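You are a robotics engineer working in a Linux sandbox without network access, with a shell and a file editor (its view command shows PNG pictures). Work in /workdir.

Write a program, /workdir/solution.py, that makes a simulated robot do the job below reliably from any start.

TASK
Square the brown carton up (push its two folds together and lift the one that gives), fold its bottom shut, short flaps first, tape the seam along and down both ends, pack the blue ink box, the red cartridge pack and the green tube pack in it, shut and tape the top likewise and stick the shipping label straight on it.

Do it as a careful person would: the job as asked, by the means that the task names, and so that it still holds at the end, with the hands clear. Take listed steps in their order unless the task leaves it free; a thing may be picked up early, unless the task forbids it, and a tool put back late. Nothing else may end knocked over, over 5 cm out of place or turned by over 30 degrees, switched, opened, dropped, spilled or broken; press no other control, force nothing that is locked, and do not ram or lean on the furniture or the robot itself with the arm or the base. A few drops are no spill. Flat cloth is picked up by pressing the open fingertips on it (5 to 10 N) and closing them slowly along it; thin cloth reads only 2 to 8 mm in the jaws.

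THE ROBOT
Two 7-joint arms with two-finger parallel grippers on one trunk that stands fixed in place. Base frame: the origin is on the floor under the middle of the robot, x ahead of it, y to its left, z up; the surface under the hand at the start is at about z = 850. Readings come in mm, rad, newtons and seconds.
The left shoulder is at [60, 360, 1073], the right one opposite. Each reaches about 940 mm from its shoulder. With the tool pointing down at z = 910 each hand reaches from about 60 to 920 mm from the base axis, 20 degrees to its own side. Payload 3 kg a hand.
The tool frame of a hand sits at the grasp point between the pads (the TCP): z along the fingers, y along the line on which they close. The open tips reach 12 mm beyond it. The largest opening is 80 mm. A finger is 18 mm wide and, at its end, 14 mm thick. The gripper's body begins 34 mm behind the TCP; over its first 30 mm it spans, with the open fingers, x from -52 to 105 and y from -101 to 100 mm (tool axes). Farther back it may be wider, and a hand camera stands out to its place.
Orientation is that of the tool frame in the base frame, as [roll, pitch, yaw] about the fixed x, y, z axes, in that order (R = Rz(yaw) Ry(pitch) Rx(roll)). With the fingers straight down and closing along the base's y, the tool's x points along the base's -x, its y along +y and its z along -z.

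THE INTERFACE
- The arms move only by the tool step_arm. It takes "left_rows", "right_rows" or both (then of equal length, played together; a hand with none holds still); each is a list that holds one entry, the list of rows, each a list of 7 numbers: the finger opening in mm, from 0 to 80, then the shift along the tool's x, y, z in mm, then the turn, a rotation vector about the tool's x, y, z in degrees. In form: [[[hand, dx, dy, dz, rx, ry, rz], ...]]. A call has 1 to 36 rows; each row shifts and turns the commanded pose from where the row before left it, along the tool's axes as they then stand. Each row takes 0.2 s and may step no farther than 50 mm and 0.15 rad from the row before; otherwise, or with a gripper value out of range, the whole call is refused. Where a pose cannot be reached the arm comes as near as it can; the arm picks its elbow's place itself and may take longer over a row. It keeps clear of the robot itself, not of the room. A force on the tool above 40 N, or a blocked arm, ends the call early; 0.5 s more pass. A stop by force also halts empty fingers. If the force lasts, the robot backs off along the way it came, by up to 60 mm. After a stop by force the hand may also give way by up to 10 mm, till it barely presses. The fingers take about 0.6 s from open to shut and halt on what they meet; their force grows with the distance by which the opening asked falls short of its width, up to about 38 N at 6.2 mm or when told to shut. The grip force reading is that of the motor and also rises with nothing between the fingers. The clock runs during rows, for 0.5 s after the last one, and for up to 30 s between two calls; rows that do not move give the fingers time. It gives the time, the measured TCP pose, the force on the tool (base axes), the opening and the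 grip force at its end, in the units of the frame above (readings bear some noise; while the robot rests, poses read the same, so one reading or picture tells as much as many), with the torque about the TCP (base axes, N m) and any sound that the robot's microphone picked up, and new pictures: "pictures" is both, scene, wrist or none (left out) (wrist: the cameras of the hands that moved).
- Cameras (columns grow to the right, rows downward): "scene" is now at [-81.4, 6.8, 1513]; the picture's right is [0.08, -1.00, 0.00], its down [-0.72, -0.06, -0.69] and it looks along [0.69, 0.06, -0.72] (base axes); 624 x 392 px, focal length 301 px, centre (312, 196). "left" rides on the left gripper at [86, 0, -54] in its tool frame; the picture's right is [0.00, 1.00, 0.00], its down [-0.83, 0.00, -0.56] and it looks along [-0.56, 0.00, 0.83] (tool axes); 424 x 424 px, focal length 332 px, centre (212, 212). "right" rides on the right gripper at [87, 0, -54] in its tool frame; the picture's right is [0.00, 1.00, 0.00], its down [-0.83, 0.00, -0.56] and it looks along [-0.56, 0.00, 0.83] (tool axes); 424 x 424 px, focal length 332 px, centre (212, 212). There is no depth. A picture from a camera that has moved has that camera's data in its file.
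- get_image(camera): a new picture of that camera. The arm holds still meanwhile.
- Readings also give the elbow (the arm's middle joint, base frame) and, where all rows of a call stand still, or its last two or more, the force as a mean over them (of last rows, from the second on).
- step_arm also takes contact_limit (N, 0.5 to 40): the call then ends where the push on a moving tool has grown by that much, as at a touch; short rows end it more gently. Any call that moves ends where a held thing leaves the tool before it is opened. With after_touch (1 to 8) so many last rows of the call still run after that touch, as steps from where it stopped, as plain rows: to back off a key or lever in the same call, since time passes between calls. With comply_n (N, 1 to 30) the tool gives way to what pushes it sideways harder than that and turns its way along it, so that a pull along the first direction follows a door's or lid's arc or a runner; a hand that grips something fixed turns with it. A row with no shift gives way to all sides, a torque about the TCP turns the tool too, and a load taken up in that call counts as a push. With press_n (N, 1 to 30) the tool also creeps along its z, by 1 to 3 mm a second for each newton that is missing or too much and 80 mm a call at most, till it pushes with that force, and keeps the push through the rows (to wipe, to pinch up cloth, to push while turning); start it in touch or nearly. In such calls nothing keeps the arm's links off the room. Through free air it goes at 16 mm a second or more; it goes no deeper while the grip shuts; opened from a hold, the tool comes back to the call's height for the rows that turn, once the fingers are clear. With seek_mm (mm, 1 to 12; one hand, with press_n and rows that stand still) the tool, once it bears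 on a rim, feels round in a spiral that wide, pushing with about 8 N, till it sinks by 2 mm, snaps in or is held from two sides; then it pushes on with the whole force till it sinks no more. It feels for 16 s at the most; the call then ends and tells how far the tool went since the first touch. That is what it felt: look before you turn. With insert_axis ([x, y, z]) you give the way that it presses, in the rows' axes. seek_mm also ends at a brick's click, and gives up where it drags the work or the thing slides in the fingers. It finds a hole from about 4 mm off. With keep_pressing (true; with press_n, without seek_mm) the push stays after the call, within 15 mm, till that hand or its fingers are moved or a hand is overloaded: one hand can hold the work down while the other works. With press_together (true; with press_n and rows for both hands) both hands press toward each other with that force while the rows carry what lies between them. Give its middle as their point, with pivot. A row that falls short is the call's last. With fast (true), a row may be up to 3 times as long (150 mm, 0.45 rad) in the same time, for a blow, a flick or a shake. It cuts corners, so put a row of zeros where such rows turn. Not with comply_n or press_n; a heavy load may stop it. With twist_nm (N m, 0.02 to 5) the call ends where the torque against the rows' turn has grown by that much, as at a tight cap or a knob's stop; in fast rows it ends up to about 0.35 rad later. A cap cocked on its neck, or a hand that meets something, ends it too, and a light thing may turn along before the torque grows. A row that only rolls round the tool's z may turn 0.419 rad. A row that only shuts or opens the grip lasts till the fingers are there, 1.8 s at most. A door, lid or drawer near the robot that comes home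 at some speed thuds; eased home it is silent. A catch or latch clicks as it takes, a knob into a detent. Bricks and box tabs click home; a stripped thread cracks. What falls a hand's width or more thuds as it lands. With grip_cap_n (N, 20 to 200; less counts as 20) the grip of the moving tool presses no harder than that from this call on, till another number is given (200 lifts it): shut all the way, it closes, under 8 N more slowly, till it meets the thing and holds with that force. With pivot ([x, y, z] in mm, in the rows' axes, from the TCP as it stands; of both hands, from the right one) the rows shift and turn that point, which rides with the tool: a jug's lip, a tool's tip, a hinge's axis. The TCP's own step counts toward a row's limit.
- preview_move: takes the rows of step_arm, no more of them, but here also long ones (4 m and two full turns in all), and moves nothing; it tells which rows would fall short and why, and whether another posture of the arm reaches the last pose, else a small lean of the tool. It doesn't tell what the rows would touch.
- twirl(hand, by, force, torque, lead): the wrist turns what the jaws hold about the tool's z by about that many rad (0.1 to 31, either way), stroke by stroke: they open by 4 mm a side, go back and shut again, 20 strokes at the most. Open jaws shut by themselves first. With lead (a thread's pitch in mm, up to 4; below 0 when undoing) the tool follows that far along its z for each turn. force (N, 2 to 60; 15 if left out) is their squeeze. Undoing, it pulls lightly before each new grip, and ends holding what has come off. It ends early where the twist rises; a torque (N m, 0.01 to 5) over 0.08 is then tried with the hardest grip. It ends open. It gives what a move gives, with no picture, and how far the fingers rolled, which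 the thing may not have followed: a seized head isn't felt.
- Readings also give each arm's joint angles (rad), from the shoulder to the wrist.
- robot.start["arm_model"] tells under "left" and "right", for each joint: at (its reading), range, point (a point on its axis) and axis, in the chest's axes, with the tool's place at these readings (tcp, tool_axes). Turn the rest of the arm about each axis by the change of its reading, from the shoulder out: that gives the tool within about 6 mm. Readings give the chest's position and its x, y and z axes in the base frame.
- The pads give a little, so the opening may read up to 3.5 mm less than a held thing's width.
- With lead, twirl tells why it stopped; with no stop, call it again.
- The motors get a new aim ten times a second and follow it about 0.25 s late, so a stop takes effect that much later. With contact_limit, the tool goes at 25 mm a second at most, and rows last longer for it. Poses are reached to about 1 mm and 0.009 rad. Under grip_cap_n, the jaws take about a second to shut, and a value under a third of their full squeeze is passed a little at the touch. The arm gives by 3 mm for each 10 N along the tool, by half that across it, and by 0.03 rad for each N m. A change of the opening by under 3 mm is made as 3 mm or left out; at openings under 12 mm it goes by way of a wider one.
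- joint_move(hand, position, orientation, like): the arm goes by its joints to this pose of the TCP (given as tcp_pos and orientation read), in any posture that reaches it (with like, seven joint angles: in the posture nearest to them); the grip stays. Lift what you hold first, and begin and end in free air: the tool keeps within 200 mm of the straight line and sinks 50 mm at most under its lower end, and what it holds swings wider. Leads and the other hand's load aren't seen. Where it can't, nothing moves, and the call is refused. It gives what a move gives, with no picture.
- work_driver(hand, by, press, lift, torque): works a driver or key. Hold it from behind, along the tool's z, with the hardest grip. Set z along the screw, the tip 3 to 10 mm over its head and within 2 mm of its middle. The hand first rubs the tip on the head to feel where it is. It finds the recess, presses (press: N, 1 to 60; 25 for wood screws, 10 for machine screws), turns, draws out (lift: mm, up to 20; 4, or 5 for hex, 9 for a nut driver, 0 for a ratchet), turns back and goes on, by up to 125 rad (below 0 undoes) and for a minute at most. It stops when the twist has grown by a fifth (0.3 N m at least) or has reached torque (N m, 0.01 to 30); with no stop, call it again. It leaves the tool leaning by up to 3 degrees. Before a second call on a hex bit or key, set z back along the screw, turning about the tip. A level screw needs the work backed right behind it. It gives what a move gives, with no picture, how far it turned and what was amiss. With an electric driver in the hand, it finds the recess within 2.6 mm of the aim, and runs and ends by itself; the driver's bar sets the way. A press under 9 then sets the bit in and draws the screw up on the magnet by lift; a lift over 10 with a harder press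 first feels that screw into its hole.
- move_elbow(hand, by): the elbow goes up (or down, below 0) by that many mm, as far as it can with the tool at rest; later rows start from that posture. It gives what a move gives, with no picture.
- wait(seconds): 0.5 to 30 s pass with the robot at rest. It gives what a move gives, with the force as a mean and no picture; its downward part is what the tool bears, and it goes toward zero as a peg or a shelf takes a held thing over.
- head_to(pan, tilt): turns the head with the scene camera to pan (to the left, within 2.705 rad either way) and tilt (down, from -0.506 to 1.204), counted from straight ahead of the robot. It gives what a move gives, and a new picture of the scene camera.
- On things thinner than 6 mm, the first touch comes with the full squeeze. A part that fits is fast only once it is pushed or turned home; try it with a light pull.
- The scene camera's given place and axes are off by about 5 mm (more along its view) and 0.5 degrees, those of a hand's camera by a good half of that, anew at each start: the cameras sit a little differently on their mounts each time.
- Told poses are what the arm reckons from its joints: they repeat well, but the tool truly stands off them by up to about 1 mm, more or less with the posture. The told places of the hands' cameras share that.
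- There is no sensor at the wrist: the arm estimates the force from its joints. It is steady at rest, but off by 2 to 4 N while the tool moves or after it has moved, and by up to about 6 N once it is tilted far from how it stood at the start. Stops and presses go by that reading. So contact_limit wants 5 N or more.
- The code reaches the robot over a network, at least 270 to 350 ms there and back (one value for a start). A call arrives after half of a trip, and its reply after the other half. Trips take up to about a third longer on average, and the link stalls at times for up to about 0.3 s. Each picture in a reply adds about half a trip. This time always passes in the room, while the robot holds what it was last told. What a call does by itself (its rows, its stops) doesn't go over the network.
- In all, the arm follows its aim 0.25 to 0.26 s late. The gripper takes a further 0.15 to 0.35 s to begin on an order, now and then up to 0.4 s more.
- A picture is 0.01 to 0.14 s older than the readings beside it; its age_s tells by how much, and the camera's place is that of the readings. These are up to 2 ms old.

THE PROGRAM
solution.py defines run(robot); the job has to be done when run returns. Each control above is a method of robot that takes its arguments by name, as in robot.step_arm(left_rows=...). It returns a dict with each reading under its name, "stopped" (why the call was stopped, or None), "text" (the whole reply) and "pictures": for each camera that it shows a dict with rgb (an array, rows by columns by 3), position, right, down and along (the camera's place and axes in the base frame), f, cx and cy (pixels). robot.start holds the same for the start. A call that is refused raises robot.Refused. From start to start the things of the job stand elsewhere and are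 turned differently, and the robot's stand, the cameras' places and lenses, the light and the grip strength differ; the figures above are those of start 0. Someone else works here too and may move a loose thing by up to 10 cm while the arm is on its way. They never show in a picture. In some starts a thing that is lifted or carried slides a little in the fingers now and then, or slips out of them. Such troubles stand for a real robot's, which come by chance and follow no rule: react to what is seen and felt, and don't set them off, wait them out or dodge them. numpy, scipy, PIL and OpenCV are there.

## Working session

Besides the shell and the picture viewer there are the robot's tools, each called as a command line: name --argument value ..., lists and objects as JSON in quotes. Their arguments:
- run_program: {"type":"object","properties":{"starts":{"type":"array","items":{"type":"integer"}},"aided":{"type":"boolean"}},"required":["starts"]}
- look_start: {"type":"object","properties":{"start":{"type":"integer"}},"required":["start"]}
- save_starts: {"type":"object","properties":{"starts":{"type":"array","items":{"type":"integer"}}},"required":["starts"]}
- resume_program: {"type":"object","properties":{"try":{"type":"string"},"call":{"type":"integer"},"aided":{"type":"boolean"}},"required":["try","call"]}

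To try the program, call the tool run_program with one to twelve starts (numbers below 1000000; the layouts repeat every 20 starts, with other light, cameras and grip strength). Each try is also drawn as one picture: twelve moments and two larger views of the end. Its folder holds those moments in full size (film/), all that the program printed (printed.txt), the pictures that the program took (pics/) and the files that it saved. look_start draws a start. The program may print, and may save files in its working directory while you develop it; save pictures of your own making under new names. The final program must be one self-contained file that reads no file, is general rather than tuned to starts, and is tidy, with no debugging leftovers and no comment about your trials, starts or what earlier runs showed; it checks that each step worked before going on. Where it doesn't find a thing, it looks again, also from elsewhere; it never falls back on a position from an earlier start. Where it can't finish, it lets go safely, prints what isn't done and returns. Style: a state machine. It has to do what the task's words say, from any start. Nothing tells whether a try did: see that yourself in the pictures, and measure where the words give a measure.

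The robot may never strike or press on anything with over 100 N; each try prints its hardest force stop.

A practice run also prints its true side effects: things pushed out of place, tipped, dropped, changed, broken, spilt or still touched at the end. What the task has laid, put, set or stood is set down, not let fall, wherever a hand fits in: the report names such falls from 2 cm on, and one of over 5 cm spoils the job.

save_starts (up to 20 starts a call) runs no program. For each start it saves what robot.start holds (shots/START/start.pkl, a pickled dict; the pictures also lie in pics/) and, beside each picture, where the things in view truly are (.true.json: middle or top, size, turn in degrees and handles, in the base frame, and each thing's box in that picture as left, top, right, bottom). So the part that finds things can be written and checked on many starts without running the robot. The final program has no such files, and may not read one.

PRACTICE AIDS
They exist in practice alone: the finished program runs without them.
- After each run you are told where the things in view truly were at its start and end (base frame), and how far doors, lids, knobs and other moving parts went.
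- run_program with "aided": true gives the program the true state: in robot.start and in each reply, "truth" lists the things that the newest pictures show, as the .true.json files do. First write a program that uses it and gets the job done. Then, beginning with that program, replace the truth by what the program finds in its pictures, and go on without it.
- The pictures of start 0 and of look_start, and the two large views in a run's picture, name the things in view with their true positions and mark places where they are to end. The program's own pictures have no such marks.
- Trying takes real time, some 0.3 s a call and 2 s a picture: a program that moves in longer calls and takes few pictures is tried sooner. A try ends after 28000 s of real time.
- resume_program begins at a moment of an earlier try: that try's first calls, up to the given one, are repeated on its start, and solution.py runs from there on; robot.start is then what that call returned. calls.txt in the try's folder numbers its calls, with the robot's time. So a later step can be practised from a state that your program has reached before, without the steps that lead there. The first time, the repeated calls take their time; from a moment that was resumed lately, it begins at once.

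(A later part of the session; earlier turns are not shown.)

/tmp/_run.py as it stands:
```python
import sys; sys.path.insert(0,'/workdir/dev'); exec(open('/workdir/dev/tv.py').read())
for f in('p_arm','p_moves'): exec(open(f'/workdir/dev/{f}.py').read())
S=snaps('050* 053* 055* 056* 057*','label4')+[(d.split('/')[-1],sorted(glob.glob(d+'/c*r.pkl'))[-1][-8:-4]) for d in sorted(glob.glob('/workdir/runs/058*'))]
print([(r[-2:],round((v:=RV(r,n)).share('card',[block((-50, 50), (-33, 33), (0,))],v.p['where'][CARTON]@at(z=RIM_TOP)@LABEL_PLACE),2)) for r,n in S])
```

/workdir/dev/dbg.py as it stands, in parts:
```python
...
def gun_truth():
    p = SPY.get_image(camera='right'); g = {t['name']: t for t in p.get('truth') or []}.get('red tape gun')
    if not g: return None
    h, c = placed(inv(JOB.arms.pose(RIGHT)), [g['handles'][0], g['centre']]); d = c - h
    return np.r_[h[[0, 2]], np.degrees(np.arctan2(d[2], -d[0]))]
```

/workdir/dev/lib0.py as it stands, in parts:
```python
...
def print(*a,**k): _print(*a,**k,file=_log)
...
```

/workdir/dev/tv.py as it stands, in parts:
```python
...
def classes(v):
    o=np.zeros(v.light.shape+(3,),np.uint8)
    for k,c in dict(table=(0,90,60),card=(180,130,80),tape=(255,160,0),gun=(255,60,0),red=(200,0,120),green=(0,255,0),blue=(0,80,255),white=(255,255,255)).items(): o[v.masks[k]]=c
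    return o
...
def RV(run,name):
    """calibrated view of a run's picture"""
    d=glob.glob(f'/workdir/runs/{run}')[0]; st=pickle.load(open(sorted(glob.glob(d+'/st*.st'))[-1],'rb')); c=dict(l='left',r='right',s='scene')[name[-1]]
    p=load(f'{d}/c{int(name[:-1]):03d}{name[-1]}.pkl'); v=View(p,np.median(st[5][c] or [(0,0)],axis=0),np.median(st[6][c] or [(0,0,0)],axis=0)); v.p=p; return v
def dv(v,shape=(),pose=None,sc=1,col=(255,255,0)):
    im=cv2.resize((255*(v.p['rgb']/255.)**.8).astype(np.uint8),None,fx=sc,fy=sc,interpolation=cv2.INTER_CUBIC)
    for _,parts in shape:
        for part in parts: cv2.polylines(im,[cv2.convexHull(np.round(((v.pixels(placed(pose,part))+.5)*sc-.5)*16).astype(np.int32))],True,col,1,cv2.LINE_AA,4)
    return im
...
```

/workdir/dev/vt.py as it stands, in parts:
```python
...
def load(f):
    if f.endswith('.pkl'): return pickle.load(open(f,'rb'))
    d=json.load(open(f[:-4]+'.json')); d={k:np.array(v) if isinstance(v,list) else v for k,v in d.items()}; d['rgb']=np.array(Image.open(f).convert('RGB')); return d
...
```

```bash
cd /workdir && cat dev/p_geo.py dev/p_vis.py dev/p_things.py
```

```text
"""Erect, tape, pack, seal and label a carton with two arms.

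Lengths are in mm and angles in degrees.  Poses are 4 x 4 matrices in the base frame.
"""
import collections
import contextlib
import functools
import itertools

import cv2
import numpy as np
from scipy.spatial.transform import Rotation

LEFT, RIGHT = HANDS = ("left", "right")
SIDE = {LEFT: 1, RIGHT: -1}
TABLE = 850.0


class Trouble(Exception):
    """A step did not go as it should."""


class OutOfReach(Trouble):
    """An arm has ended short of a pose."""


# --------------------------------------------------------------------------- geometry

inv = np.linalg.inv


def at(x=0.0, y=0.0, z=0.0):
    pose = np.eye(4)
    pose[:3, 3] = x, y, z
    return pose


def about(axis, angle):
    i, j = (axis + 1) % 3, (axis + 2) % 3
    pose = np.eye(4)
    pose[i, i] = pose[j, j] = cos(angle)
    pose[j, i], pose[i, j] = sin(angle), -sin(angle)
    return pose


def rx(angle):
    return about(0, angle)


def ry(angle):
    return about(1, angle)


def rz(angle):
    return about(2, angle)


def sin(angle):
    return np.sin(np.radians(angle))


def cos(angle):
    return np.cos(np.radians(angle))


def wrap(angle, period=360.0):
    return (angle + period / 2) % period - period / 2


def bearing(vector):
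    return float(np.degrees(np.arctan2(vector[1], vector[0])))


def on_table(x, y, yaw):
    return at(x, y, TABLE) @ rz(yaw)


def raised(pose, height):
    return at(z=max(0.0, height - pose[2, 3])) @ pose


def spot(pose):
    """The x, y and yaw of a pose."""
    return np.array([pose[0, 3], pose[1, 3], bearing(pose[:, 0])])


def placed(pose, points):
    return np.asarray(points, float) @ pose[:3, :3].T + pose[:3, 3]


def turn_between(a, b):
    """The rotation vector, in a's axes and in degrees, that turns a into b."""
    return np.degrees(Rotation.from_matrix(a[:3, :3].T @ b[:3, :3]).as_rotvec())


def apart(a, b):
    """The distance and the angle between two poses."""
    return np.linalg.norm(a[:3, 3] - b[:3, 3]), np.linalg.norm(turn_between(a, b))


def close(a, b, distance, angle):
    d, t = apart(a, b)
    return d <= distance and t <= angle


def blend(a, b, share):
    pose = at(*(a[:3, 3] + share * (b[:3, 3] - a[:3, 3])))
    pose[:3, :3] = a[:3, :3] @ Rotation.from_rotvec(np.radians(share * turn_between(a, b))).as_matrix()
    return pose


def steps(start, end, count):
    """Evenly spaced values after start, up to and with end."""
    return list(np.linspace(start, end, count + 1)[1:])


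def lean(heading, tilt):
    """Fingers tilted from straight down toward a heading, the camera behind them."""
    return rz(heading) @ ry(180 - tilt)


def block(xs, ys, zs):
    return np.array(list(itertools.product(xs, ys, zs)), float)


def cloud(*spans):
    """Points 25 mm apart at most throughout a box."""
    return block(*(np.linspace(low, high, 2 + int(abs(high - low) // 25)) for low, high in spans))


def drum(x, y, radius, zs):
    return np.array([(x + radius * cos(a), y + radius * sin(a), z) for a in range(0, 360, 15) for z in zs])


def inside(polygon, point):
    """How far a point lies within the polygon, seen from above."""
    return cv2.pointPolygonTest(polygon, (float(point[0]), float(point[1])), True)


# --------------------------------------------------------------------------- vision

TABLE_HUE = np.array([-0.18, -0.24])    # log(red / green), log(blue / green)
FINGERTIPS = np.array([0.0, 29.2, 100.6])    # in a hand camera's axes
PAD_SPAN = 76.0


class View:
    """A picture, sorted into colours, in which the outlines of known shapes are fitted.

    A shape is a list of layers, each a colour and the convex parts that show in it.
    """

    def __init__(self, picture, cast=(0.0, 0.0), offset=(0.0, 0.0, 0.0)):
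        self.axes = np.array([picture["right"], picture["down"], picture["along"]], float)
        self.eye = np.array(picture["position"], float) + offset @ self.axes
        self.focal = picture["f"]
        self.middle = np.array([picture["cx"], picture["cy"]]) - 0.5
        self.rgb = rgb = cv2.GaussianBlur(np.asarray(picture["rgb"], np.float32), (0, 0), 0.7)
        logs = np.log(rgb + 6)
        self.hue = logs[..., [0, 2]] - logs[..., [1]] - np.float32(cast)
        self.light = rgb.max(axis=2)
        r, b = self.hue[..., 0], self.hue[..., 1]
        lit = self.light > 16
        self.masks = {
            "table": lit & (r < -0.05) & (r > -0.42) & (b < -0.03) & (b > -0.5),
            "card": lit & (r > 0.02) & (r < 0.72) & (b < -0.24) & (r - b > 0.42),
            "gun": lit & (r > 0.5) & (b < -0.06) & (r + b > 0.3),
            "red": lit & (r > 0.45) & (b > -0.06),
            "green": lit & (r < -0.4) & (b < -0.35),
            "blue": lit & (r < -0.2) & (b > 0.12) & (b - r > 0.5),
        }
        coloured = np.any(list(self.masks.values()), axis=0)
        self.masks["tape"] = self.masks["card"] & (r - b > 0.95)
        ground = self.masks["table"].astype(np.float32)
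        overall = ((ground * self.light).sum() + 120) / (ground.sum() + 1)
        level = (cv2.blur(ground * self.light, (101, 101)) + 0.1 * overall) / (cv2.blur(ground, (101, 101)) + 0.1)
        self.masks["white"] = ~coloured & (self.light > level)
        for printed in ("red", "green", "blue", "white"):
            solid = cv2.morphologyEx(self.masks[printed].astype(np.uint8), cv2.MORPH_CLOSE, np.ones((7, 7)))
            self.masks[printed] = cv2.morphologyEx(solid, cv2.MORPH_OPEN, np.ones((3, 3))) > 0
        self.masks["dark"] = ~self.masks["white"] & (~coloured | (self.light < 0.55 * level))
        self.weights = {}

    def cast(self):
        """How far this camera's colours are off, judged by the table top."""
        ground = self.hue[self.masks["table"] & (self.light > 60)]
        return np.median(ground, axis=0) - TABLE_HUE if len(ground) > 15000 else None

    def offset(self):
        """How far a hand camera sits off its told place, judged by the open fingertips."""
        zoom, top, width = 3, 275, 130
        tips = []
        for half in (self.light[top:, :width], self.light[top:, :-width - 1:-1]):
            shade = np.sqrt(cv2.resize(half, None, fx=zoom, fy=zoom, interpolation=cv2.INTER_CUBIC).clip(0, 130))
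            down, inward = np.gradient(cv2.GaussianBlur(shade, (0, 0), zoom))
            front = np.roll(cv2.blur(-down, (20 * zoom, 1)), 20 * zoom, axis=1).clip(0)
            pad = np.roll(cv2.blur(inward, (1, 10 * zoom)), -26 * zoom, axis=0).clip(0)
            tips.append(np.array(np.unravel_index(np.argmax(front * pad), shade.shape)) / zoom)
        (row_a, in_a), (row_b, in_b) = tips
        seen = np.array([(in_a - in_b) / 2, top + (row_a + row_b) / 2 - self.middle[1], self.focal])
        offset = FINGERTIPS - seen * PAD_SPAN / (self.light.shape[1] - in_a - in_b)
        return offset if abs(row_a - row_b) < 8 and np.abs(offset).max() < 12 else None

    def bar(self, width):
        """Two points along a red bar of that width which the camera's own hand holds."""
        rows = np.arange(0, 261, 4)
        reddening = np.gradient(cv2.GaussianBlur(self.hue[..., 0].clip(-0.1, 0.35), (0, 0), 4), axis=1)
        sharpness = np.linalg.norm(np.gradient(cv2.GaussianBlur(np.sqrt(self.rgb), (0, 0), 0.7), axis=1), axis=2)
        edges, spans = reddening * np.sqrt(sharpness), 0
        halves = np.array(list(itertools.product(range(40, 210), range(15, 110))))
        for side in (-1, 1):
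            columns = np.round(self.middle[0] + side * np.linspace(*halves.T, len(rows))).astype(int)
            spans = spans + halves[np.argmin(side * edges[rows[:, None], columns].sum(axis=0))]
        return [self.eye + (0, row - self.middle[1], self.focal) @ self.axes * width / span
                for row, span in zip(rows[[0, -1]], spans)]

    def paper_in_pads(self):
        """Whether a bright edge shows between the shut pads of the camera's own hand."""
        strip = self.light[285:345, 185:240] + 5
        return np.median(strip[:, 9:-9] / np.maximum(strip[:, :-18], strip[:, 18:]), axis=0).max() > 1.2

    def pixels(self, points):
        seen = (np.asarray(points, float) - self.eye) @ self.axes.T
        return self.middle + self.focal * seen[..., :2] / np.maximum(seen[..., 2:], 5.0)

    def point(self, pixel, z):
        ray = np.append((np.asarray(pixel) - self.middle) / self.focal, 1.0) @ self.axes
        return self.eye + ray * (z - self.eye[2]) / min(ray[2], -1e-3)

    def outline(self, parts, pose):
        canvas = np.zeros(self.light.shape, np.uint8)
        for part in parts:
            corners = np.round(self.pixels(placed(pose, part)) * 16).astype(np.int32)
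            cv2.fillConvexPoly(canvas, cv2.convexHull(corners), 1, shift=4)
        return canvas

    def weight(self, colour):
        """1 where the colour shows, -1 on the background, about 0 on what may stand in front."""
        if colour not in self.weights:
            other = np.where(self.masks["table"] | self.masks["card"] | (colour in ("white", "dark")), -1.0, -0.1)
            if colour in ("red", "green", "blue", "dark"):
                other[self.masks["white"]] = 0.3    # print and glare
            self.weights[colour] = np.where(self.masks[colour], 1.0, other).astype(np.float32)
        return self.weights[colour]

    def score(self, shape, pose):
        total = 0.0
        for colour, parts in shape:
            area = self.outline(parts, pose)
            total += cv2.mean(self.weight(colour), area)[0] * cv2.countNonZero(area)
        return total

    def share(self, colour, parts, pose):
        """The share of the parts' outline that has the colour."""
        area = self.outline(parts, pose) > 0
        return float(self.masks[colour][area].mean()) if area.sum() > 5 else 0.0

    def match(self, shape, pose):
        """From -1 to 1: how well the shape shows at the pose."""
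        area = sum(cv2.countNonZero(self.outline(parts, pose)) for _, parts in shape)
        return self.score(shape, pose) / max(area, 50)

    def table(self):
        """The corners of the table top, as far as it shows."""
        ground = cv2.morphologyEx(self.masks["table"].astype(np.uint8), cv2.MORPH_OPEN, np.ones((7, 7)))
        patches, _ = cv2.findContours(ground, cv2.RETR_EXTERNAL, cv2.CHAIN_APPROX_SIMPLE)
        if not patches:
            raise Trouble("the table is not in sight")
        largest = max(map(cv2.contourArea, patches))
        corners = cv2.convexHull(np.vstack([p for p in patches if cv2.contourArea(p) > 0.01 * largest]))
        return np.array([self.point(corner, TABLE)[:2] for corner in corners[:, 0]], np.float32)

    def find(self, shape, yaws):
        """The best pose of the shape anywhere on the table, or None."""
        colour, parts = shape[0]
        middle = np.mean([part.mean(axis=0) for part in parts], axis=0)
        blobs = cv2.morphologyEx(self.masks[colour].astype(np.uint8), cv2.MORPH_OPEN, np.ones((2, 2)))
        _, _, stats, centres = cv2.connectedComponentsWithStats(blobs)
        table = self.table()
        found = []
        for area, centre in zip(stats[1:, cv2.CC_STAT_AREA], centres[1:]):
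            x, y, _ = self.point(centre, TABLE + middle[2])
            seeds = [on_table(x, y, yaw) @ at(-middle[0], -middle[1]) for yaw in yaws]
            expected = cv2.countNonZero(self.outline(parts, seeds[0]))
            if 0.15 * expected < area < 2.5 * expected and inside(table, (x, y)) > -40:
                found += [self.fit(shape, seed, 16, 2) for seed in seeds]
        found = [pose for pose in found if inside(table, pose[:, 3]) > -40]
        if not found:
            return None
        pose = self.fit(shape, max(found, key=lambda p: self.match(shape, p)), 2)
        return pose if self.match(shape, pose) > 0.3 else None

    def fit(self, shape, pose, first=8.0, last=0.25, free=(0, 1, 5)):
        """Nudge the pose till the shape fits best.

        free names the ways it may go: 0 to 2 shift it along its own axes, 3 to 5 turn it about them.
        """
        size = max(np.linalg.norm(part, axis=1).max() for _, parts in shape for part in parts)
        moves = sorted((m for m in itertools.product((-1, 0, 1), repeat=len(free)) if any(m)), key=np.count_nonzero)
        best, step = self.score(shape, pose), first
        while step >= last:
            for move in moves:
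                nudge = np.zeros(6)
                nudge[list(free)] = step * np.array(move)
                a, b, c = nudge[3:] * 75 / size
                trial = pose @ at(*nudge[:3]) @ rx(a) @ ry(b) @ rz(c)
                worth = self.score(shape, trial)
                if worth > best:
                    best, pose = worth, trial
                    moves.insert(0, moves.pop(moves.index(move)))
                    break
            else:
                step /= 2
        return pose


# --------------------------------------------------------------------------- the things of the job

# shape: what the cameras see.  solids: the room it takes, each as x, y, half length, half width,
# corner radius and height.  yaws: the turns from which a search starts.  angle: how far it is folded.
Thing = collections.namedtuple("Thing", "shape solids yaws angle", defaults=[0.0])

CARTON, GUN, LABEL, LEAFLET = "carton", "tape gun", "shipping label", "leaflet"
BLUE, RED, GREEN = "blue ink box", "red cartridge pack", "green tube pack"
PACKS = {BLUE: (128, 44, 44), RED: (95, 55, 34), GREEN: (105, 52, 26)}

END, FLANK = 111.6, 76.6        # from the carton's middle to the creases of its short and long flaps
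HALF_BOARD = 1.6
FLAP = 76.0
RIM_BOTTOM, RIM_TOP = 182.0, 107.6      # height of the upper creases, bottom up and top up
ROLLER, GUN_GRIP = np.array([235.0, -33.0, 29.0]), np.array([57.0, 0.0, 29.0])    # in the gun's frame
GUN_MIDDLE = at(90)


def pack_thing(name):
    length, width, height = PACKS[name]
    box = block((-length / 2, length / 2), (-width / 2, width / 2), (0, height))
    return Thing([(name.split()[0], [box])], [(0, 0, length / 2, width / 2, 0, height)], (0, 45, 90, 135))


@functools.cache
def carton_thing(rim, long_flaps=0.0, short_flaps=0.0):
    """The squared carton, x along its seam; the upper flaps lean inward by the given angles."""
    parts = [block((1 - END, END - 1), (1 - FLANK, FLANK - 1), (3,))] if rim == RIM_TOP else []
    for turn in (0, 90, 180, 270):
        out, half, top, angle = (FLANK, END, rim, long_flaps) if turn % 180 else (END, FLANK, rim - 4, short_flaps)
        crease = rz(turn) @ at(out - 1, 0, top)
        parts.append(placed(crease, block((0,), (1 - half, half - 1), (3 - top, 0))))
        parts.append(placed(crease @ ry(-angle), block((0,), (2 - half, half - 2), (0, FLAP - 1))))
    room = (0, 0, END, FLANK - FLAP * sin(min(long_flaps, 0)), HALF_BOARD, rim + FLAP)
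    return Thing([("card", parts)], [room], (0, 45, 90, 135), long_flaps)


def lying_carton(angle):
    """The carton on its side with its walls at that angle to each other, the lower fold to the left."""
    skew, top = 75 * cos(angle), 4.5 + 150 * sin(angle)
    corners = (skew + 110, 3), (skew + 110, 8), (110 - skew, top), (-110 - skew, top), (skew - 110, 3)
    parts = [np.array([(x, y * size, z) for x in (-half, half) for y, z in corners]) for half, size in ((129, 0.984), (50, 1.005))]
    return Thing([("card", parts)], [(0, 0, 129, 111 + skew, 0, top + 2)], (-45, 0, 45, 90), angle)


LYING_CARTONS = [lying_carton(angle) for angle in (2, 9, 16, 23, 30, 37)]
SPREAD_CARTON = carton_thing(RIM_TOP, -34)

THINGS = {
    CARTON: LYING_CARTONS[0],
    # x from the handle toward the roller
    GUN: Thing([("gun", [block((-60, 67), (-11, 11), (13, 45)), drum(125, 25, 38, (58,))])],
               [(4, 0, 64, 11, 0, 45), (126, 25, 0, 0, 55, 58), (212, -22, 36, 24, 0, 58)], range(0, 360, 45)),
    # on its feeder, x from the free end inward
    LABEL: Thing([("white", [block((-57, 57), (-38, 38), (75,))]), ("dark", [block((-28, 85), (-54, 54), (0, 72))])],
                 [(26, 0, 59, 60, 0, 75), (0, 0, 57, 38, 0, 75)], range(0, 360, 45)),
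    # x from its foot backward
    LEAFLET: Thing([("white", [placed(ry(27), block((0,), (-210, 210), (0, 297)))])],
                   [(97 + back, 0, 97, 210, 0, top) for back, top in ((0, 70), (30, 130), (60, 265))], (-40, 0, 40)),
    **{name: pack_thing(name) for name in PACKS},
}
```

```bash
cd /workdir && cat dev/p_moves.py dev/p_plan.py dev/dbg.py
```

```text
# --------------------------------------------------------------------------- stances of the hands

# A stance is a pose for each hand, in the frame of the thing that is worked on.

def paths(frame, stances):
    return {hand: [frame @ stance[hand] for stance in stances] for hand in stances[0]}


def from_side(hand, tilt):
    return lean(-90 * SIDE[hand], tilt)


def hands_looking(out, height, tilt, along=0.0):
    return {hand: at(along, SIDE[hand] * out, height) @ from_side(hand, tilt) for hand in HANDS}


ABOVE_GUN = {RIGHT: at(30, 0, 140) @ DOWN}
DEEP_GRIP = at(*GUN_GRIP) @ at(z=3) @ DOWN    # next to the heavy roll
SHALLOW_GRIP = at(-10, 0, 44) @ DOWN


def hands_at_folds(lift=0.0, angle=2.0, roll=0.0, pitch=0.0, left_tilt=4.0, right_tilt=6.0, squeeze=7.0):
    """Fingertips on the two folds of the carton, whose walls stand at that angle to each other."""
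    tube = at(z=3.0 + lift + 110 * sin(roll) + 75 * sin(angle - roll)) @ ry(pitch) @ rx(roll)
    fold = np.array([110 + 75 * cos(angle), -75 * sin(angle)])
    fold -= squeeze * fold / np.linalg.norm(fold)
    return {hand: tube @ at(-27, *SIDE[hand] * fold) @ from_side(hand, tilt) @ BACK_EDGE
            for hand, tilt in zip(HANDS, (left_tilt, right_tilt))}


# The share of the way to the standing place, then the arguments of hands_at_folds.
OPENING_KEYS = np.array([(0, 0, 2, 0, 0, 4, 6, 7), (0, 0, 10, 0, 0, 4, 6, 7), (0, 0, 20, 0, 0, 4, 6, 5),
                         (0, 0, 30, 0, 0, 4, 6, 4)])
STANDING_KEYS = np.array([OPENING_KEYS[-1], (0, 25, 38, 14, 0, 34, 7, 3), (0.3, 105, 55, 27.5, 0, 97, 42, 2),
                          (0.7, 105, 70, 35, 45, 105, 35, 2), (1, 50, 90, 45, 90, 115, 25, 2),
                          (1, 5, 92, 46, 90, 115, 25, 2), (1, -29, 115, 57.5, 90, 117, 22, 2),
                          (1, -41.5, 130, 65, 90, 115, 25, 2), (1, -15.5, 100, 50, 90, 110, 30, 2),
                          (1, 9, 80, 45, 90, 100, 40, 2)])
STOOD_UP = rz(43)    # how the seam then runs


def hands_at_flanks(rim, out, lift=0.0):
    """Open fingertips against the two long walls."""
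    height, tilt = (155, 60) if rim == RIM_BOTTOM else (100, 45)
    return {hand: at(0, SIDE[hand] * out, height + lift) @ from_side(hand, tilt) @ BACK_EDGE for hand in HANDS}


def hands_turning(out, lift, pitch, tilt):
    """Open fingertips against the two long walls of a carton that is being turned over."""
    edge = at(z=9) @ from_side(LEFT, tilt) @ BACK_EDGE if tilt < 90 else at(z=-9) @ from_side(LEFT, tilt) @ FRONT_EDGE
    return {hand: at(z=93 + lift) @ ry(pitch) @ rz(90 - 90 * SIDE[hand]) @ at(y=out) @ edge for hand in HANDS}


# The stances from here on are given from the middle of the carton's upper creases.

def on_flap(crease, radius, angle, outside=HALF_BOARD):
    """How far out and how high a point on a flap lies when the flap leans inward by the angle."""
    return crease - radius * sin(angle) + outside * cos(angle), radius * cos(angle) + outside * sin(angle)


def at_far_flap(out, height, roll=0.0):
    return {LEFT: at(out, 40, height - 4) @ ry(-roll) @ from_side(LEFT, 0) @ at(0, -40, -12)}


def at_near_flap(out, height, across=-40.0):
    return {RIGHT: at(-out, across, height - 4) @ ry(-30) @ from_side(RIGHT, 0) @ at(0, 54, -12)}


def at_long_flap(hand, out, height, along=45.0, tilt=50.0):
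    return {hand: at(along, SIDE[hand] * out, height) @ from_side(hand, tilt) @ FRONT_EDGE}


def within_long_flaps(out, height):
    return {**at_long_flap(LEFT, out, height, 0, 15), **at_long_flap(RIGHT, out, height, 0, 15)}


def outside_long_flaps(out, height):
    return {**at_long_flap(LEFT, out, height, 0), **at_long_flap(RIGHT, out, height, 0)}


def astride_seam(out, height, along=-85.0):
    """The left fingers, 50 mm apart, across the near end of the seam."""
    return {LEFT: at(along, out, height) @ lean(0, 20) @ at(-9, -25, -12)}


def gun_at(along, height, tilt, across=0.0):
    """The pose of the tape gun, nose down, for a place of its roller."""
    return at(along, across, height + HALF_BOARD) @ ry(90 + tilt) @ rx(90) @ at(*-ROLLER)


GUN_LEVEL = {RIGHT: at(0, -200, 230) @ DOWN}    # where the gun is tipped nose down, and levelled again


def in_carton(along, height, roll=0.0):
    return {LEFT: at(along, 13, height - RIM_TOP) @ ry(-roll) @ from_side(LEFT, -23)}


LABEL_PLACE = at(-5, -25, HALF_BOARD)


def pinching(slope, yaw, camera_side):
    """The hand on the label's free end, from the line where that end bends up."""
    return ry(slope) @ at(-30) @ rz(yaw) @ ry(90) @ rz(90 * camera_side)


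def peeling_label(along, height, pinch):
    return at(along, 0, height) @ pinching(40, *pinch)


def laying_label(angle, radius, pinch):
    """On an arc about the place where the label's hanging edge meets the carton."""
    return LABEL_PLACE @ at(55 - radius * cos(angle), 0, radius * sin(angle)) @ pinching(45, *pinch)


def on_pack(name, place):
    """The left hand's grip on a pack that lies there, whichever way round suits the arm better."""
    grips = [place @ rz(turn) @ at(-11, 0, PACKS[name][2] - 5) @ lean(0, -23) for turn in (0, 180)]
    return leaned(LEFT, min((grip for grip in grips if abs(twist(LEFT, grip)) < 150),
                            key=lambda grip: abs(twist(LEFT, grip)) + 8 * max(0.0, stretch(LEFT, grip) - ARM_LENGTH)))


# --------------------------------------------------------------------------- room on the table

def nearness(thing, pose, points, wanted):
    """0 if the points keep the wanted distance from the thing; the nearer they come, the more."""
    local = placed(inv(pose), points)
    total = 0.0
    for x, y, half_x, half_y, radius, top in thing.solids:
        over = np.abs(local[:, :2] - (x, y)) - (half_x, half_y)
        beside = np.hypot(*over.clip(0).T) + np.maximum(*over.T).clip(max=0) - radius
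        total += max(0.0, wanted - np.maximum(beside, 3 * (local[:, 2] - top)).min()) ** 2
    return total


class Bench:
    """What is known of the table and of the things on it."""

    def __init__(self):
        self.things = dict(THINGS)
        self.where = {}
        self.table = None

    def crowding(self, points, wanted, but=CARTON):
        return sum(nearness(self.things[name], pose, points, wanted) for name, pose in self.where.items() if name != but)

    def overhang(self, points, wanted):
        return sum(max(0.0, wanted - inside(self.table, point)) ** 2 for point in points)

    def hardship(self, place, stances, load, opening=80.0):
        """How badly a place suits the hands' stances and a load, all given in the place's own frame."""
        poses = [(hand, place @ pose) for stance in stances for hand, pose in stance.items()]
        points = np.vstack([hand_points(pose, opening) for _, pose in poses] + [placed(place, load)])
        return self.crowding(points, 20) + 0.3 * sum(strain(*pose) ** 2 for pose in poses)


def cheapest(options, bound, extra):
    """The option with the least sum of two costs; the second is reckoned only where it can matter."""
    best, least = None, np.inf
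    for option in sorted(options, key=bound):
        if bound(option) >= least:
            break
        total = bound(option) + extra(option)
        if total < least:
            best, least = option, total
    return best


def spots(xs, ys, yaws):
    return [np.array(option, float) for option in itertools.product(xs, ys, yaws)]


def place_for_squaring(bench):
    """Where to slide the flat carton so that both folds can be got at."""
    start = bench.where[CARTON]
    sheet = cloud((-129, 129), (-186, 186), (5, 5))[::2]
    stances = [hands_at_folds(squeeze=-8)]

    def effort(shift):
        x, _, yaw = spot(start) + shift
        return (150 * shift.any() + np.linalg.norm(shift * (1, 1, 3))
                + 0.1 * max(0, abs(x - 550) - 80) ** 2 + max(0, abs(yaw) - 20) ** 2)

    def trouble(shift):
        place = on_table(*spot(start) + shift)
        swept = np.vstack([placed(blend(start, place, share), sheet) for share in steps(0, 1, 3)])
        return (bench.hardship(place, stances, sheet[:0], 16) + 3 * bench.crowding(swept, 6)
                + bench.overhang(placed(place, [(-50, -186, 0), (-50, 186, 0)]), 15))

    shifts = spots(range(-120, 121, 10), range(-100, 101, 10), range(-48, 49, 4))
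    return on_table(*spot(start) + cheapest(shifts, effort, trouble))


def place_for_standing(bench):
    """Where to stand the opened carton on its end, its two folds to the left and right."""
    stances = [hands_at_folds(*key[1:]) for key in STANDING_KEYS[-3:]]
    stances.append({hand: STOOD_UP @ pose for hand, pose in hands_at_flanks(RIM_BOTTOM, 125, 155).items()})
    tube = np.vstack([cloud((-170, 170), (-60, 60), (0, 258)), cloud((-110, 110), (-135, 135), (0, 50))])
    return on_table(*cheapest(
        spots(range(420, 681, 10), range(-160, 81, 10), (-15, 0, 15)),
        lambda s: np.linalg.norm((s - (520, -20, 0)) * (1, 1, 3)),
        lambda s: bench.hardship(on_table(*s), stances, tube, 16) + bench.overhang([s], 130)))


def place_for_taping(bench, rim):
    """Where both arms get round the carton, and the gun gets at both its ends."""
    now = bench.where[CARTON]
    far, near = (at(z=rim) @ gun_at(*key) @ DEEP_GRIP for key in ((140, -20, 20), (-134, -30, -52)))
    stances = [hands_at_flanks(rim, 92)]
    load = np.vstack([cloud((-END, END), (-FLANK, FLANK), (0, 50)), cloud((200, 215), (-30, 30), (rim - 60, rim + 120))])

    def discomfort(option):
        place = on_table(*option)
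        return (0.01 * np.sum(((option - (550, 0, -8)) * (1, 1, 6)) ** 2) + 8 * cramp(RIGHT, place @ near) ** 2
                + 0.3 * (strain(RIGHT, place @ near) + strain(RIGHT, place @ far)) ** 2)

    def trouble(option):
        place = on_table(*option)
        return (bench.hardship(place, stances, load) + 100 * (not close(place, now, 1, 1))
                + bench.overhang(placed(place, block((-END, END), (-FLANK, FLANK), (0,))), 5))

    options = spots(range(420, 681, 10), range(-140, 131, 10), range(-24, 9, 4)) + [spot(now)]
    return on_table(*cheapest(options, discomfort, trouble))


def place_for_packing(bench):
    """Where to set the carton down top up, so that the left hand still gets at each pack."""
    now = spot(bench.where[CARTON])
    grips = np.vstack([hand_points(on_pack(name, bench.where[name])) for name in PACKS])
    stances = [hands_turning(90, 0, 180, 112)]
    load = cloud((-END, END + 30), (-FLANK, FLANK), (0, 25))

    def trouble(option):
        place = on_table(*option)
        return (nearness(SPREAD_CARTON, place, grips, 20) + bench.hardship(place, stances, load)
                + bench.overhang(placed(place, block((-END, END), (-FLANK, FLANK), (0,))), 5))

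    options = spots(range(460, 681, 10), range(-180, 81, 10), range(-30, 31, 5)) + [now]
    return on_table(*cheapest(options, lambda s: 60 * any(s != now) + np.linalg.norm((s - now) * (1, 1, 3)), trouble))


def place_for_gun(bench, home):
    """The place nearest to its own at which the gun's handle can be gripped well down."""
    points = np.vstack([hand_points(DEEP_GRIP, 50), drum(126, 25, 55, (30,)), cloud((-60, 247), (-11, 11), (30, 30)),
                        cloud((180, 247), (-46, 0), (30, 30))])

    def place(shift):
        return home @ GUN_MIDDLE @ at(*shift[:2]) @ rz(shift[2]) @ inv(GUN_MIDDLE)

    def trouble(shift):
        return 5 * bench.crowding(placed(place(shift), points), 8, GUN) + 0.05 * strain(RIGHT, place(shift) @ DEEP_GRIP) ** 2

    shifts = spots(range(-120, 61, 10), range(-60, 61, 10), (-10, 0, 10))
    return place(cheapest(shifts, lambda s: 40 * s.any() + np.linalg.norm(s * (1, 1, 2)), trouble))


def grip_on_label(arms, label, creases):
    """How the label's end is best pinched, and the arm's postures for that at the feeder and at the carton."""
    def follow(poses, joints):
        slack = 0.3
        for pose in poses:
            joints, room = arms.posture(RIGHT, pose, joints)
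            slack = min(slack, room)
        return slack, joints

    best, most = None, -np.inf
    for yaw, side in itertools.product((0, 15, -15, 30, -30, -45), (1, -1)):
        laying, at_carton = follow([creases @ laying_label(*key, (yaw, side)) for key in ((2, 75), (65, 200))],
                                   [0.8, -0.1, 0.0, 2.2, -1.0, 0.8, -1.5 - 1.5 * side])
        for wrist in (2.3, 0.0, -2.3):
            peeling, at_feeder = follow([label @ peeling_label(*key, (yaw, side)) for key in ((-19, 60), (8, 200), (-52, 160))],
                                        [0.4, 0.1, -0.6, 2.4, wrist, 0.5, -0.7])
            worth = min(laying, peeling) - abs(yaw) / 250 + 0.05 * side
            if min(laying, peeling) > 0 and worth > most:
                best, most = ((yaw, side), at_feeder, at_carton), worth
    if best is None:
        raise Trouble("the label is out of reach")
    return best




# ======================= DEV ONLY
import pickle, base64, zlib, traceback, time
from PIL import Image
np.set_printoptions(precision=1, suppress=True, linewidth=200)
_log = open('log.txt', 'a', buffering=1)
def log(*a): print(*a, file=_log)
class Spy:
    def __init__(s, r): s.r = r; s.start = r.start; s.Refused = r.Refused; s.n = 0; s.truth = {}; s.last = r.start; s.clock = r.start.get('clock', 0)
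    def __getattr__(s, name):
        def f(**k):
            if name == 'step_arm' and PROBE and not k.pop('_p', 0):
                n = max(len(v[0]) for a, v in k.items() if a.endswith('_rows'))
                for i in range(0, n, PROBE):
                    o = f(**{a: [v[0][i:i+PROBE]] if a.endswith('_rows') else v for a, v in k.items()}, _p=1)
                    p = s.get_image(camera='scene'); log(f'  #{s.n} P{i}/{n}', true_spot(s, CARTON, 0), tstate(p), *(np.round(o[h+'_force']).astype(int) for h in HANDS))
                    if o['stopped'] or 'short by' in o['text']: break
                return o
            o = getattr(s.r, name)(**k); s.n += 1; s.last = o; s.clock = o.get('clock', s.clock)
            for t in o.get('truth') or []: s.truth[t['name']] = t
            for l in o['text'].split('\n'):
                if not l.startswith(('clock','left_','right_','chest','head pan','left joints allow','right joints allow','taken','stopped: None')) and l.strip(): log(f'  #{s.n} T', l[:170])
            if name in('step_arm','joint_move'):
                hs = [h for h in HANDS if h+'_rows' in k or k.get('hand') == h]
                log(f'  #{s.n} m', ' | '.join(f"{h[0]}{np.array(o[h+'_tcp_pos'])} F{np.array(o[h+'_force'])} g{o[h+'_finger_gap']}" for h in hs))
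                log(f'  #{s.n} q', ' | '.join(f"{h[0]}{np.round(o[h+'_joint angles'],2).tolist()}" for h in hs))
            for c, p in (o.get('pictures') or {}).items():
                if name == 'get_image':
                    Image.fromarray(p['rgb']).save(f'c{s.n:03d}{c[0]}.png'); pickle.dump(dict(p, truth=o.get('truth'), tcp={h: JOB.arms.pose(h) for h in HANDS}, where=dict(JOB.bench.where), grip=JOB.grip, rim=JOB.rim), open(f'c{s.n:03d}{c[0]}.pkl', 'wb'))
            return o
        return f
def tstate(o):
    s = ''
    for t in o.get('truth') or []:
        n = t['name']
        if 'now' in t: s += ''.join(w[0] for w in n.split()[2:]) + f"={t['now']:.0f} " if abs(t['now']) > .5 else ''
    return s
def true_spot(spy, name, flat):
    T = spy.truth
    try:
        if name == CARTON:
            b = T['brown carton back wall']; l = T['brown carton left wall']
            if flat:
                d = np.array(l['centre'][:2]) - b['pivot'][:2]; ey = d/np.linalg.norm(d)
                return np.r_[(np.array(l['centre'][:2])-110*ey+b['pivot'][:2]+185*ey+b['centre'][:2]+75*ey)/3, np.degrees(np.arctan2(-d[0], d[1]))]
            r = T['brown carton right wall']; return np.r_[np.add(l['centre'][:2], r['centre'][:2])/2, wrap(bearing(np.subtract(l['centre'], r['centre'])), 180)]
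        if name == GUN: g = T['red tape gun']; return np.r_[g['handles'][0][:2], g['yaw']]
        return np.r_[T[name]['centre'][:2], T[name]['yaw'] + (90 if name == LABEL else 0)]
    except KeyError: return None
def instrument(job, spy):
    def wrapm(name):
        f = getattr(Job, name)
        def g(self, *a, **k):
            top = name in STATE_NAMES
            if top:
                log(f'{name.upper()} #{spy.n} t{spy.clock:.0f}')
                st = {k_: v for k_, v in self.__dict__.items() if k_ not in ('arms', 'cameras', 'bench') and not callable(v)}; st['_retry'] = getattr(self.retry, '__name__', 'look_around')
                pickle.dump((name, spy.n, st, self.arms.aim, self.arms.opening, self.cameras.casts, self.cameras.offsets, {n: tuple(t) for n, t in self.bench.things.items()}, self.bench.where, self.bench.table), open(f'st{spy.n:03d}.st', 'wb'))
                if name == STOP_AT[0]:
                    STOP_AT[1] -= 1
                    if STOP_AT[1] <= 0: raise SystemExit
            try: r = f(self, *a, **k)
            except Trouble as e:
                if top: log('TROUBLE', name, str(e)[:150]); spy.get_image(camera='scene'); log('  S', tstate(spy.last))
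                raise
            if name == 'sight':
                t = true_spot(spy, a[0], self.bench.things[CARTON].solids[0][2] > 120); e = ''
                if t is not None: e = spot(r) - t; e[2] = wrap(e[2], 180)
                log(f'  #{spy.n} sight', a[0], spot(r), 'err', e, 'fit', np.round(np.multiply(self.matches, 100)).astype(int), self.bench.things[a[0]].angle, tstate(spy.last) if a[0] == CARTON else '')
            return r
        g.__name__ = name; g.__doc__ = f.__doc__; setattr(Job, name, g)
    for n in STATE_NAMES + ['sight']: wrapm(n)
    for n in [n for n in globals() if n.startswith('place_for')]:
        def mk(f, n=n):
            def g(*a):
                t = time.time(); r = f(*a); log('  ', n, spot(r), f'{time.time()-t:.1f}s'); return r
            return g
        globals()[n] = mk(globals()[n])
def run(robot):
    global SPY, JOB
    SPY = spy = Spy(robot); JOB = job = Job(spy); instrument(job, spy); first = 'look_around'
    if RESUME:
        first, spy.n, st, job.arms.aim, job.arms.opening, job.cameras.casts, job.cameras.offsets, th, job.bench.where, job.bench.table = pickle.loads(zlib.decompress(base64.b64decode(RESUME)))
        job.__dict__.update(st); job.retry = getattr(job, st.get('_retry', first)); job.bench.things = {n: THINGS[n] if n != CARTON or t[1][0][2] > 120 else rebuilt(t) for n, t in th.items()}
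    try: job.run(getattr(job, first))
    except (SystemExit, Trouble): pass
    except Exception: log(traceback.format_exc()[-700:])
    log(f'END #{spy.n} t{spy.clock:.0f}')
    

def probe(n):
    global PROBE
    PROBE = n
PROBE = 0

def rebuilt(t):
    rim = t[1][0][-1] - FLAP; rim = RIM_BOTTOM if rim > 150 else RIM_TOP
    return SPREAD_CARTON if t[1][0][3] > 100 else carton_thing(rim) if max(p[:, 2].max() for p in t[0][0][1]) > rim + 30 else carton_thing(rim, 90, 90)

def snap(tag, *cams):
    for c in cams: JOB.cameras.look(c); log(f'  #{SPY.n} q snap {tag} {SPY.n}{c[0]}')

def gun_truth():
    p = SPY.get_image(camera='right'); g = {t['name']: t for t in p.get('truth') or []}.get('red tape gun')
    if not g: return None
    h, c = placed(inv(JOB.arms.pose(RIGHT)), [g['handles'][0], g['centre']]); d = c - h
    return np.r_[h[[0, 2]], np.degrees(np.arctan2(d[2], -d[0]))]
```

View /tmp/m.png

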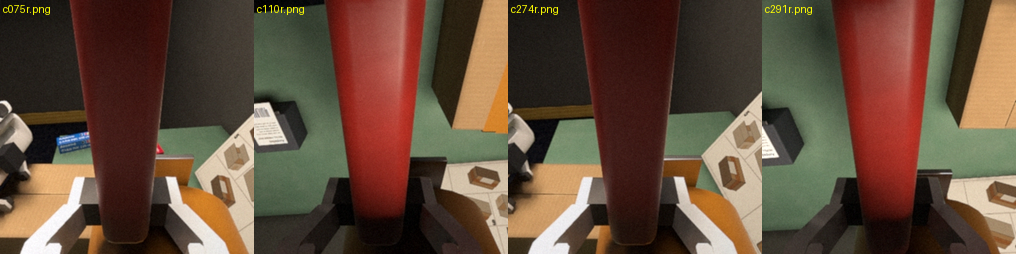

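```bash
cd /workdir && ls; ls tries 2>/dev/null | tail -30; cat dev/tv.py; cat dev/sum.sh dev/lg.sh dev/b.sh dev/x.sh dev/py.sh
```

```text
__pycache__
dev
pics
runs
shots
solution.py
start0
import time,pickle,glob,os
from lay import L,things
for f in('p_geo','p_vis','p_things'):
    if os.path.exists(f'/workdir/dev/{f}.py'): exec(open(f'/workdir/dev/{f}.py').read())
from vt import load,show
np.set_printoptions(precision=1,suppress=True,linewidth=170)
def draw(p,shape,pose,sc=1,col=(255,255,0)):
    v=View(p); im=cv2.resize((255*(p['rgb']/255.)**.7).astype(np.uint8),None,fx=sc,fy=sc,interpolation=cv2.INTER_CUBIC)
    for _,parts in shape:
        for part in parts: cv2.polylines(im,[cv2.convexHull(np.round(((v.pixels(placed(pose,part))+.5)*sc-.5)*16).astype(np.int32))],True,col,1,cv2.LINE_AA,4)
    return im
def classes(v):
    o=np.zeros(v.light.shape+(3,),np.uint8)
    for k,c in dict(table=(0,90,60),card=(180,130,80),tape=(255,160,0),gun=(255,60,0),red=(200,0,120),green=(0,255,0),blue=(0,80,255),white=(255,255,255)).items(): o[v.masks[k]]=c
    return o
def err(pose,true,period=360):
    e=spot(inv(on_table(*true))@pose); e[2]=wrap(e[2],period); return e
def stat(n,E):
    E=np.array(E); print(f'{n:14s} n={len(E)} mean',E.mean(0),'sd',E.std(0),'max',np.abs(E[:,:3]).max(0),'min',np.round(E[:,3:].min(0),2))
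CAMP=np.array([86.5,0,-54.]); CAMR=np.column_stack([[0,1,0],[-.826,0,-.5635],[-.5635,0,.826]])
def tool(p):
    A=np.column_stack([p['right'],p['down'],p['along']]); R=Rotation.from_matrix(A@CAMR.T).as_matrix(); T=np.eye(4); T[:3,:3]=R; T[:3,3]=p['position']-R@CAMP; return T
_C={}
def V(k,n,cal=True):
    cam='s' if n=='scene' else 'l' if n in('flatl','blue','red','green','parkl') else 'r'
    if (k,cam) not in _C:
        ns=dict(s=['scene'],l=['parkl','flatl','blue'],r=['parkr','flatr','gun'])[cam]; vs=[View(load(L[k]['dir']+f'/{m}.pkl')) for m in ns]
        _C[k,cam]=(vs[0].cast(),np.zeros(3) if cam=='s' else np.median([o for o in(v.offset() for v in vs) if o is not None],axis=0))
    return View(load(L[k]['dir']+f'/{n}.pkl'),_C[k,cam][0],_C[k,cam][1]*cal)
KS=[k for k in L if os.path.exists(L[k]['dir']+'/flatl.pkl')]
def RV(run,name):
    """calibrated view of a run's picture"""
    d=glob.glob(f'/workdir/runs/{run}')[0]; st=pickle.load(open(sorted(glob.glob(d+'/st*.st'))[-1],'rb')); c=dict(l='left',r='right',s='scene')[name[-1]]
    p=load(f'{d}/c{int(name[:-1]):03d}{name[-1]}.pkl'); v=View(p,np.median(st[5][c] or [(0,0)],axis=0),np.median(st[6][c] or [(0,0,0)],axis=0)); v.p=p; return v
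def dv(v,shape=(),pose=None,sc=1,col=(255,255,0)):
    im=cv2.resize((255*(v.p['rgb']/255.)**.8).astype(np.uint8),None,fx=sc,fy=sc,interpolation=cv2.INTER_CUBIC)
    for _,parts in shape:
        for part in parts: cv2.polylines(im,[cv2.convexHull(np.round(((v.pixels(placed(pose,part))+.5)*sc-.5)*16).astype(np.int32))],True,col,1,cv2.LINE_AA,4)
    return im
def snaps(runs,tag,cam=None):
    """[(run, name)] of the pictures with that tag"""
    o=[]
    for d in sorted(sum((glob.glob(f'/workdir/runs/{g}') for g in runs.split()),[])):
        for l in open(d+'/log.txt'):
            w=l.split()
            if w[2:4]==['snap',tag] and (cam is None or w[4][-1]==cam): o.append((d.split('/')[-1],w[4]))
    return o
def TR(v): return {t['name']:t for t in v.p['truth'] or []}
def gun_truth(p):
    """handle's place in the tool frame and the droop angle"""
    g={t['name']:t for t in p['truth']}.get('red tape gun')
    if not g: return np.full(3,np.nan)
    h,c=placed(inv(p['tcp']['right']),[g['handles'][0],g['centre']]); d=c-h
    return np.r_[h[[0,2]],np.degrees(np.arctan2(d[2],-d[0]))]
exec(open('/workdir/dev/ends.py').read())
#!/bin/bash
# short summary of a sweep
/workdir/dev/lg.sh "${1:--}" 'TROUBLE|AGAIN the seam|^END|MISSED|NOTE|Error|File| T ' | grep -v -E 'heard: (rip|snap|, )+$|stops so far' | cut -c1-${2:-170}
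#!/bin/bash
# lg.sh [run-glob|-] [grep -E pattern]  (default: latest run number, all starts, no move lines)
cd /workdir/runs; g=$1; if [ -z "$g" -o "$g" = "-" ]; then g="$(ls | sort | tail -1 | cut -c1-3)_*"; fi
for d in $(ls -dv $g); do echo "== $d"; if [ -n "$2" ]; then grep -E "$2" $d/log.txt; else grep -v -E '#[0-9]+ [mq] ' $d/log.txt; fi | sed 's/  */ /g; s/\[ /[/g; s/ \]/]/g; s/\. /  /g; s/  */ /g'; done
#!/bin/bash
# dev build with N setbacks allowed
cd /workdir; n=$1; shift; dev/build.py "$@"; sed -i "s/self.setbacks <= [0-9]*/self.setbacks <= $n/" solution.py
#!/bin/bash
# x.sh RUN:CALL < code defining exp(self)   -> solution.py that runs exp(job) from that state
cd /workdir; dev/build.py resume=$1 >/dev/null; cat >> solution.py; echo "
Job.run = lambda self, state: exp(self)
def tl(tag='', c='scene'): log('  ', tag, tstate(SPY.get_image(camera=c)), f'#{SPY.n}')" >> solution.py; python3 -m py_compile solution.py
#!/bin/bash
# run a script from stdin/file with tv.py loaded
cd /workdir/dev; (echo "import sys; sys.path.insert(0,'/workdir/dev'); exec(open('/workdir/dev/tv.py').read())"; cat "$@") > /tmp/_run.py; python3 /tmp/_run.py
```

```bash
cd /workdir && dev/lg.sh '05[678]_*' 'NOTE gun' | cut -c1-100; ls runs | tail -12
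```

```text
== 056_start40
 NOTE gun 34.9 [57.9 2.2 -0.7] [0 0 3.4]
 NOTE gun 34.9 [58.2 1.4 -0.2] [0 0 2.7]
== 056_start44
 NOTE gun 44.3 [58.5 2.7 0.5] [0.1 0 9.3]
 NOTE gun 43.6 [58.9 3.2 0.3] [-0.1 0 -3.]
 NOTE gun 44.0 [57.9 2.8 -0.5] [0 0 4.9]
 NOTE gun 44.5 [58.3 3.6 0.5] [0 0 7.]
 NOTE gun 43.8 [57.7 3.8 0.3] [0 0 6.]
== 056_start49
 NOTE gun 30.8 [58.3 4.5 0.1] [0 0 3.8]
 NOTE gun 30.7 [57 3.4 -0.1] [0 0 3.9]
 NOTE gun 31.1 [56.6 2.6 -0.5] [0.1 0 6.4]
 NOTE gun 31.3 [55.9 2.7 -0.5] [0 0 5.1]
== 056_start50
 NOTE gun 44.2 [56.8 3.7 0.3] [0 0 3.3]
 NOTE gun 43.6 [56.4 3.8 0.5] [0 0 2.5]
 NOTE gun 44.8 [56 2.8 -0.9] [0 0 0.1]
 NOTE gun 44.2 [56.7 3.9 0.3] [0 0 4.8]
 NOTE gun 44.1 [57.2 3.8 0.5] [0 0 5.7]
== 056_start53
== 056_start56
 NOTE gun 29.9 [59.2 3 0.2] [0 0 3.8]
 NOTE gun 30.0 [58.2 3.9 -0.3] [0 0 3.2]
== 057_start40
 NOTE gun 35.3 [58 -5.2 6.5] [1.5 0 23.]
 NOTE gun 34.7 [58.6 -4.9 6.] [-0.2 0 -2.4]
 NOTE gun 35.1 [58.2 3.2 -0.9] [0 0 6.6]
 NOTE gun 34.7 [57.7 3 0.1] [0.1 0 7.6]
== 057_start47
 NOTE gun 35.0 [55 2.2 0.6] [0.1 0 6.2]
 NOTE gun 34.8 [54.1 2.8 -0.1] [0 0 6.4]
== 057_start52
 NOTE gun 35.8 [56.6 3.3 -0.2] [0 0 5.4]
 NOTE gun 36.3 [56.6 3 -0.2] [0 0 4.6]
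== 057_start53
== 057_start54
== 057_start55
== 057_start56
== 058_start47
 NOTE gun 35.4 [57.6 3.3 0.2] [0.1 0 9.1]
 NOTE gun 35.0 [56.3 3.1 0.3] [-0.1 0 -1.7]
 NOTE gun 34.6 [57.3 2.2 0.1] [0.2 0 9.7]
 NOTE gun 35.2 [57.1 2 0.6] [-0.1 0 -6.1]
== 058_start52
 NOTE gun 35.8 [56.5 3.6 0.3] [0 0 2.8]
 NOTE gun 36.4 [56 3.8 -0.4] [0 0 3.8]
 NOTE gun 35.6 [56.5 3 0.5] [0.1 0 7.3]
 NOTE gun 36.1 [55.8 3.3 0.6] [-0.1 0 -4.7]
== 058_start53
 NOTE gun 27.7 [57.7 3.5 -0.2] [0 0 5.8]
 NOTE gun 27.8 [56.5 3.4 -0.3] [0 0 4.1]
 NOTE gun 28.0 [58.6 2.7 -0.1] [0.3 0 13.7]
 NOTE gun 27.5 [45.8 2.6 0.3] [-0.2 0 -8.1]
 NOTE gun 28.0 [58.1 3.7 -0.1] [0.2 0 11.2]
 NOTE gun 28.0 [58.6 2.8 0.7] [-0.1 0 -5.8]
== 058_start54
 NOTE gun 32.4 [56.6 2.6 -0.4] [0 0 1.7]
 NOTE gun 31.7 [56.1 2.8 0.2] [0 0 4.8]
 NOTE gun 31.9 [58 2.4 0.7] [0 0 4.5]
 NOTE gun 32.0 [58.2 2.6 0.8] [0 0 4.7]
== 058_start55
 NOTE gun 26.9 [57.6 2 0.3] [0 0 0.8]
 NOTE gun 26.9 [55.8 2.5 0.3] [0 0 4.]
 NOTE gun 27.1 [57.4 2.3 0.] [0 0 3.]
 NOTE gun 27.2 [56 3.3 0.2] [0 0 2.9]
== 058_start56
 NOTE gun 29.7 [59 2.7 -0.3] [0 0 3.6]
 NOTE gun 30.1 [58.8 3 0.] [0 0 2.1]
 NOTE gun 30.4 [57.7 3.2 -0.1] [0 0 3.3]
 NOTE gun 30.4 [58 2.7 0.4] [0 0 2.2]
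057_start53
057_start54
057_start55
057_start56
058_start47
058_start52
058_start53
058_start54
058_start55
058_start56
059_start54
060_start52
```

```bash
cd /workdir && cat > /tmp/g1.py <<'E'
import re
G=[]
for d in sorted(glob.glob('/workdir/runs/05[0-9]_*')):
    for f in sorted(glob.glob(d+'/c*r.pkl')):
        p=load(f)
        if not p.get('truth') or p.get('grip') is None: continue
        t=gun_truth(p)
        if abs(t[0]-57)<16 and abs(t[1]-3)<12 and abs(t[2])<15:
            n=int(os.path.basename(f)[1:4])
            if G and G[-1][0]==os.path.basename(d) and G[-1][1]==n-1: continue
            G.append((os.path.basename(d),n,t,p['tcp']['right'][2,2]))
pickle.dump(G,open('/tmp/G.pkl','wb'))
print(len(G),sum(g[3]>-.5 for g in G))
nd=[g for g in G if g[3]>-.5]
seen=set();ims=[]
for g in nd[::-1]:
    s=g[0].split('start')[1]
    if s in seen: continue
    seen.add(s); v=RV(g[0],f'{g[1]}r'); ims.append(np.vstack([dv(v)[212:],classes(v)[212:]]))
    if len(ims)==8: break
from PIL import Image
Image.fromarray(np.vstack([np.hstack(ims[:4]),np.hstack(ims[4:8])])).save('/tmp/m.png')
E
dev/py.sh /tmp/g1.py
```

```text
84 64
```

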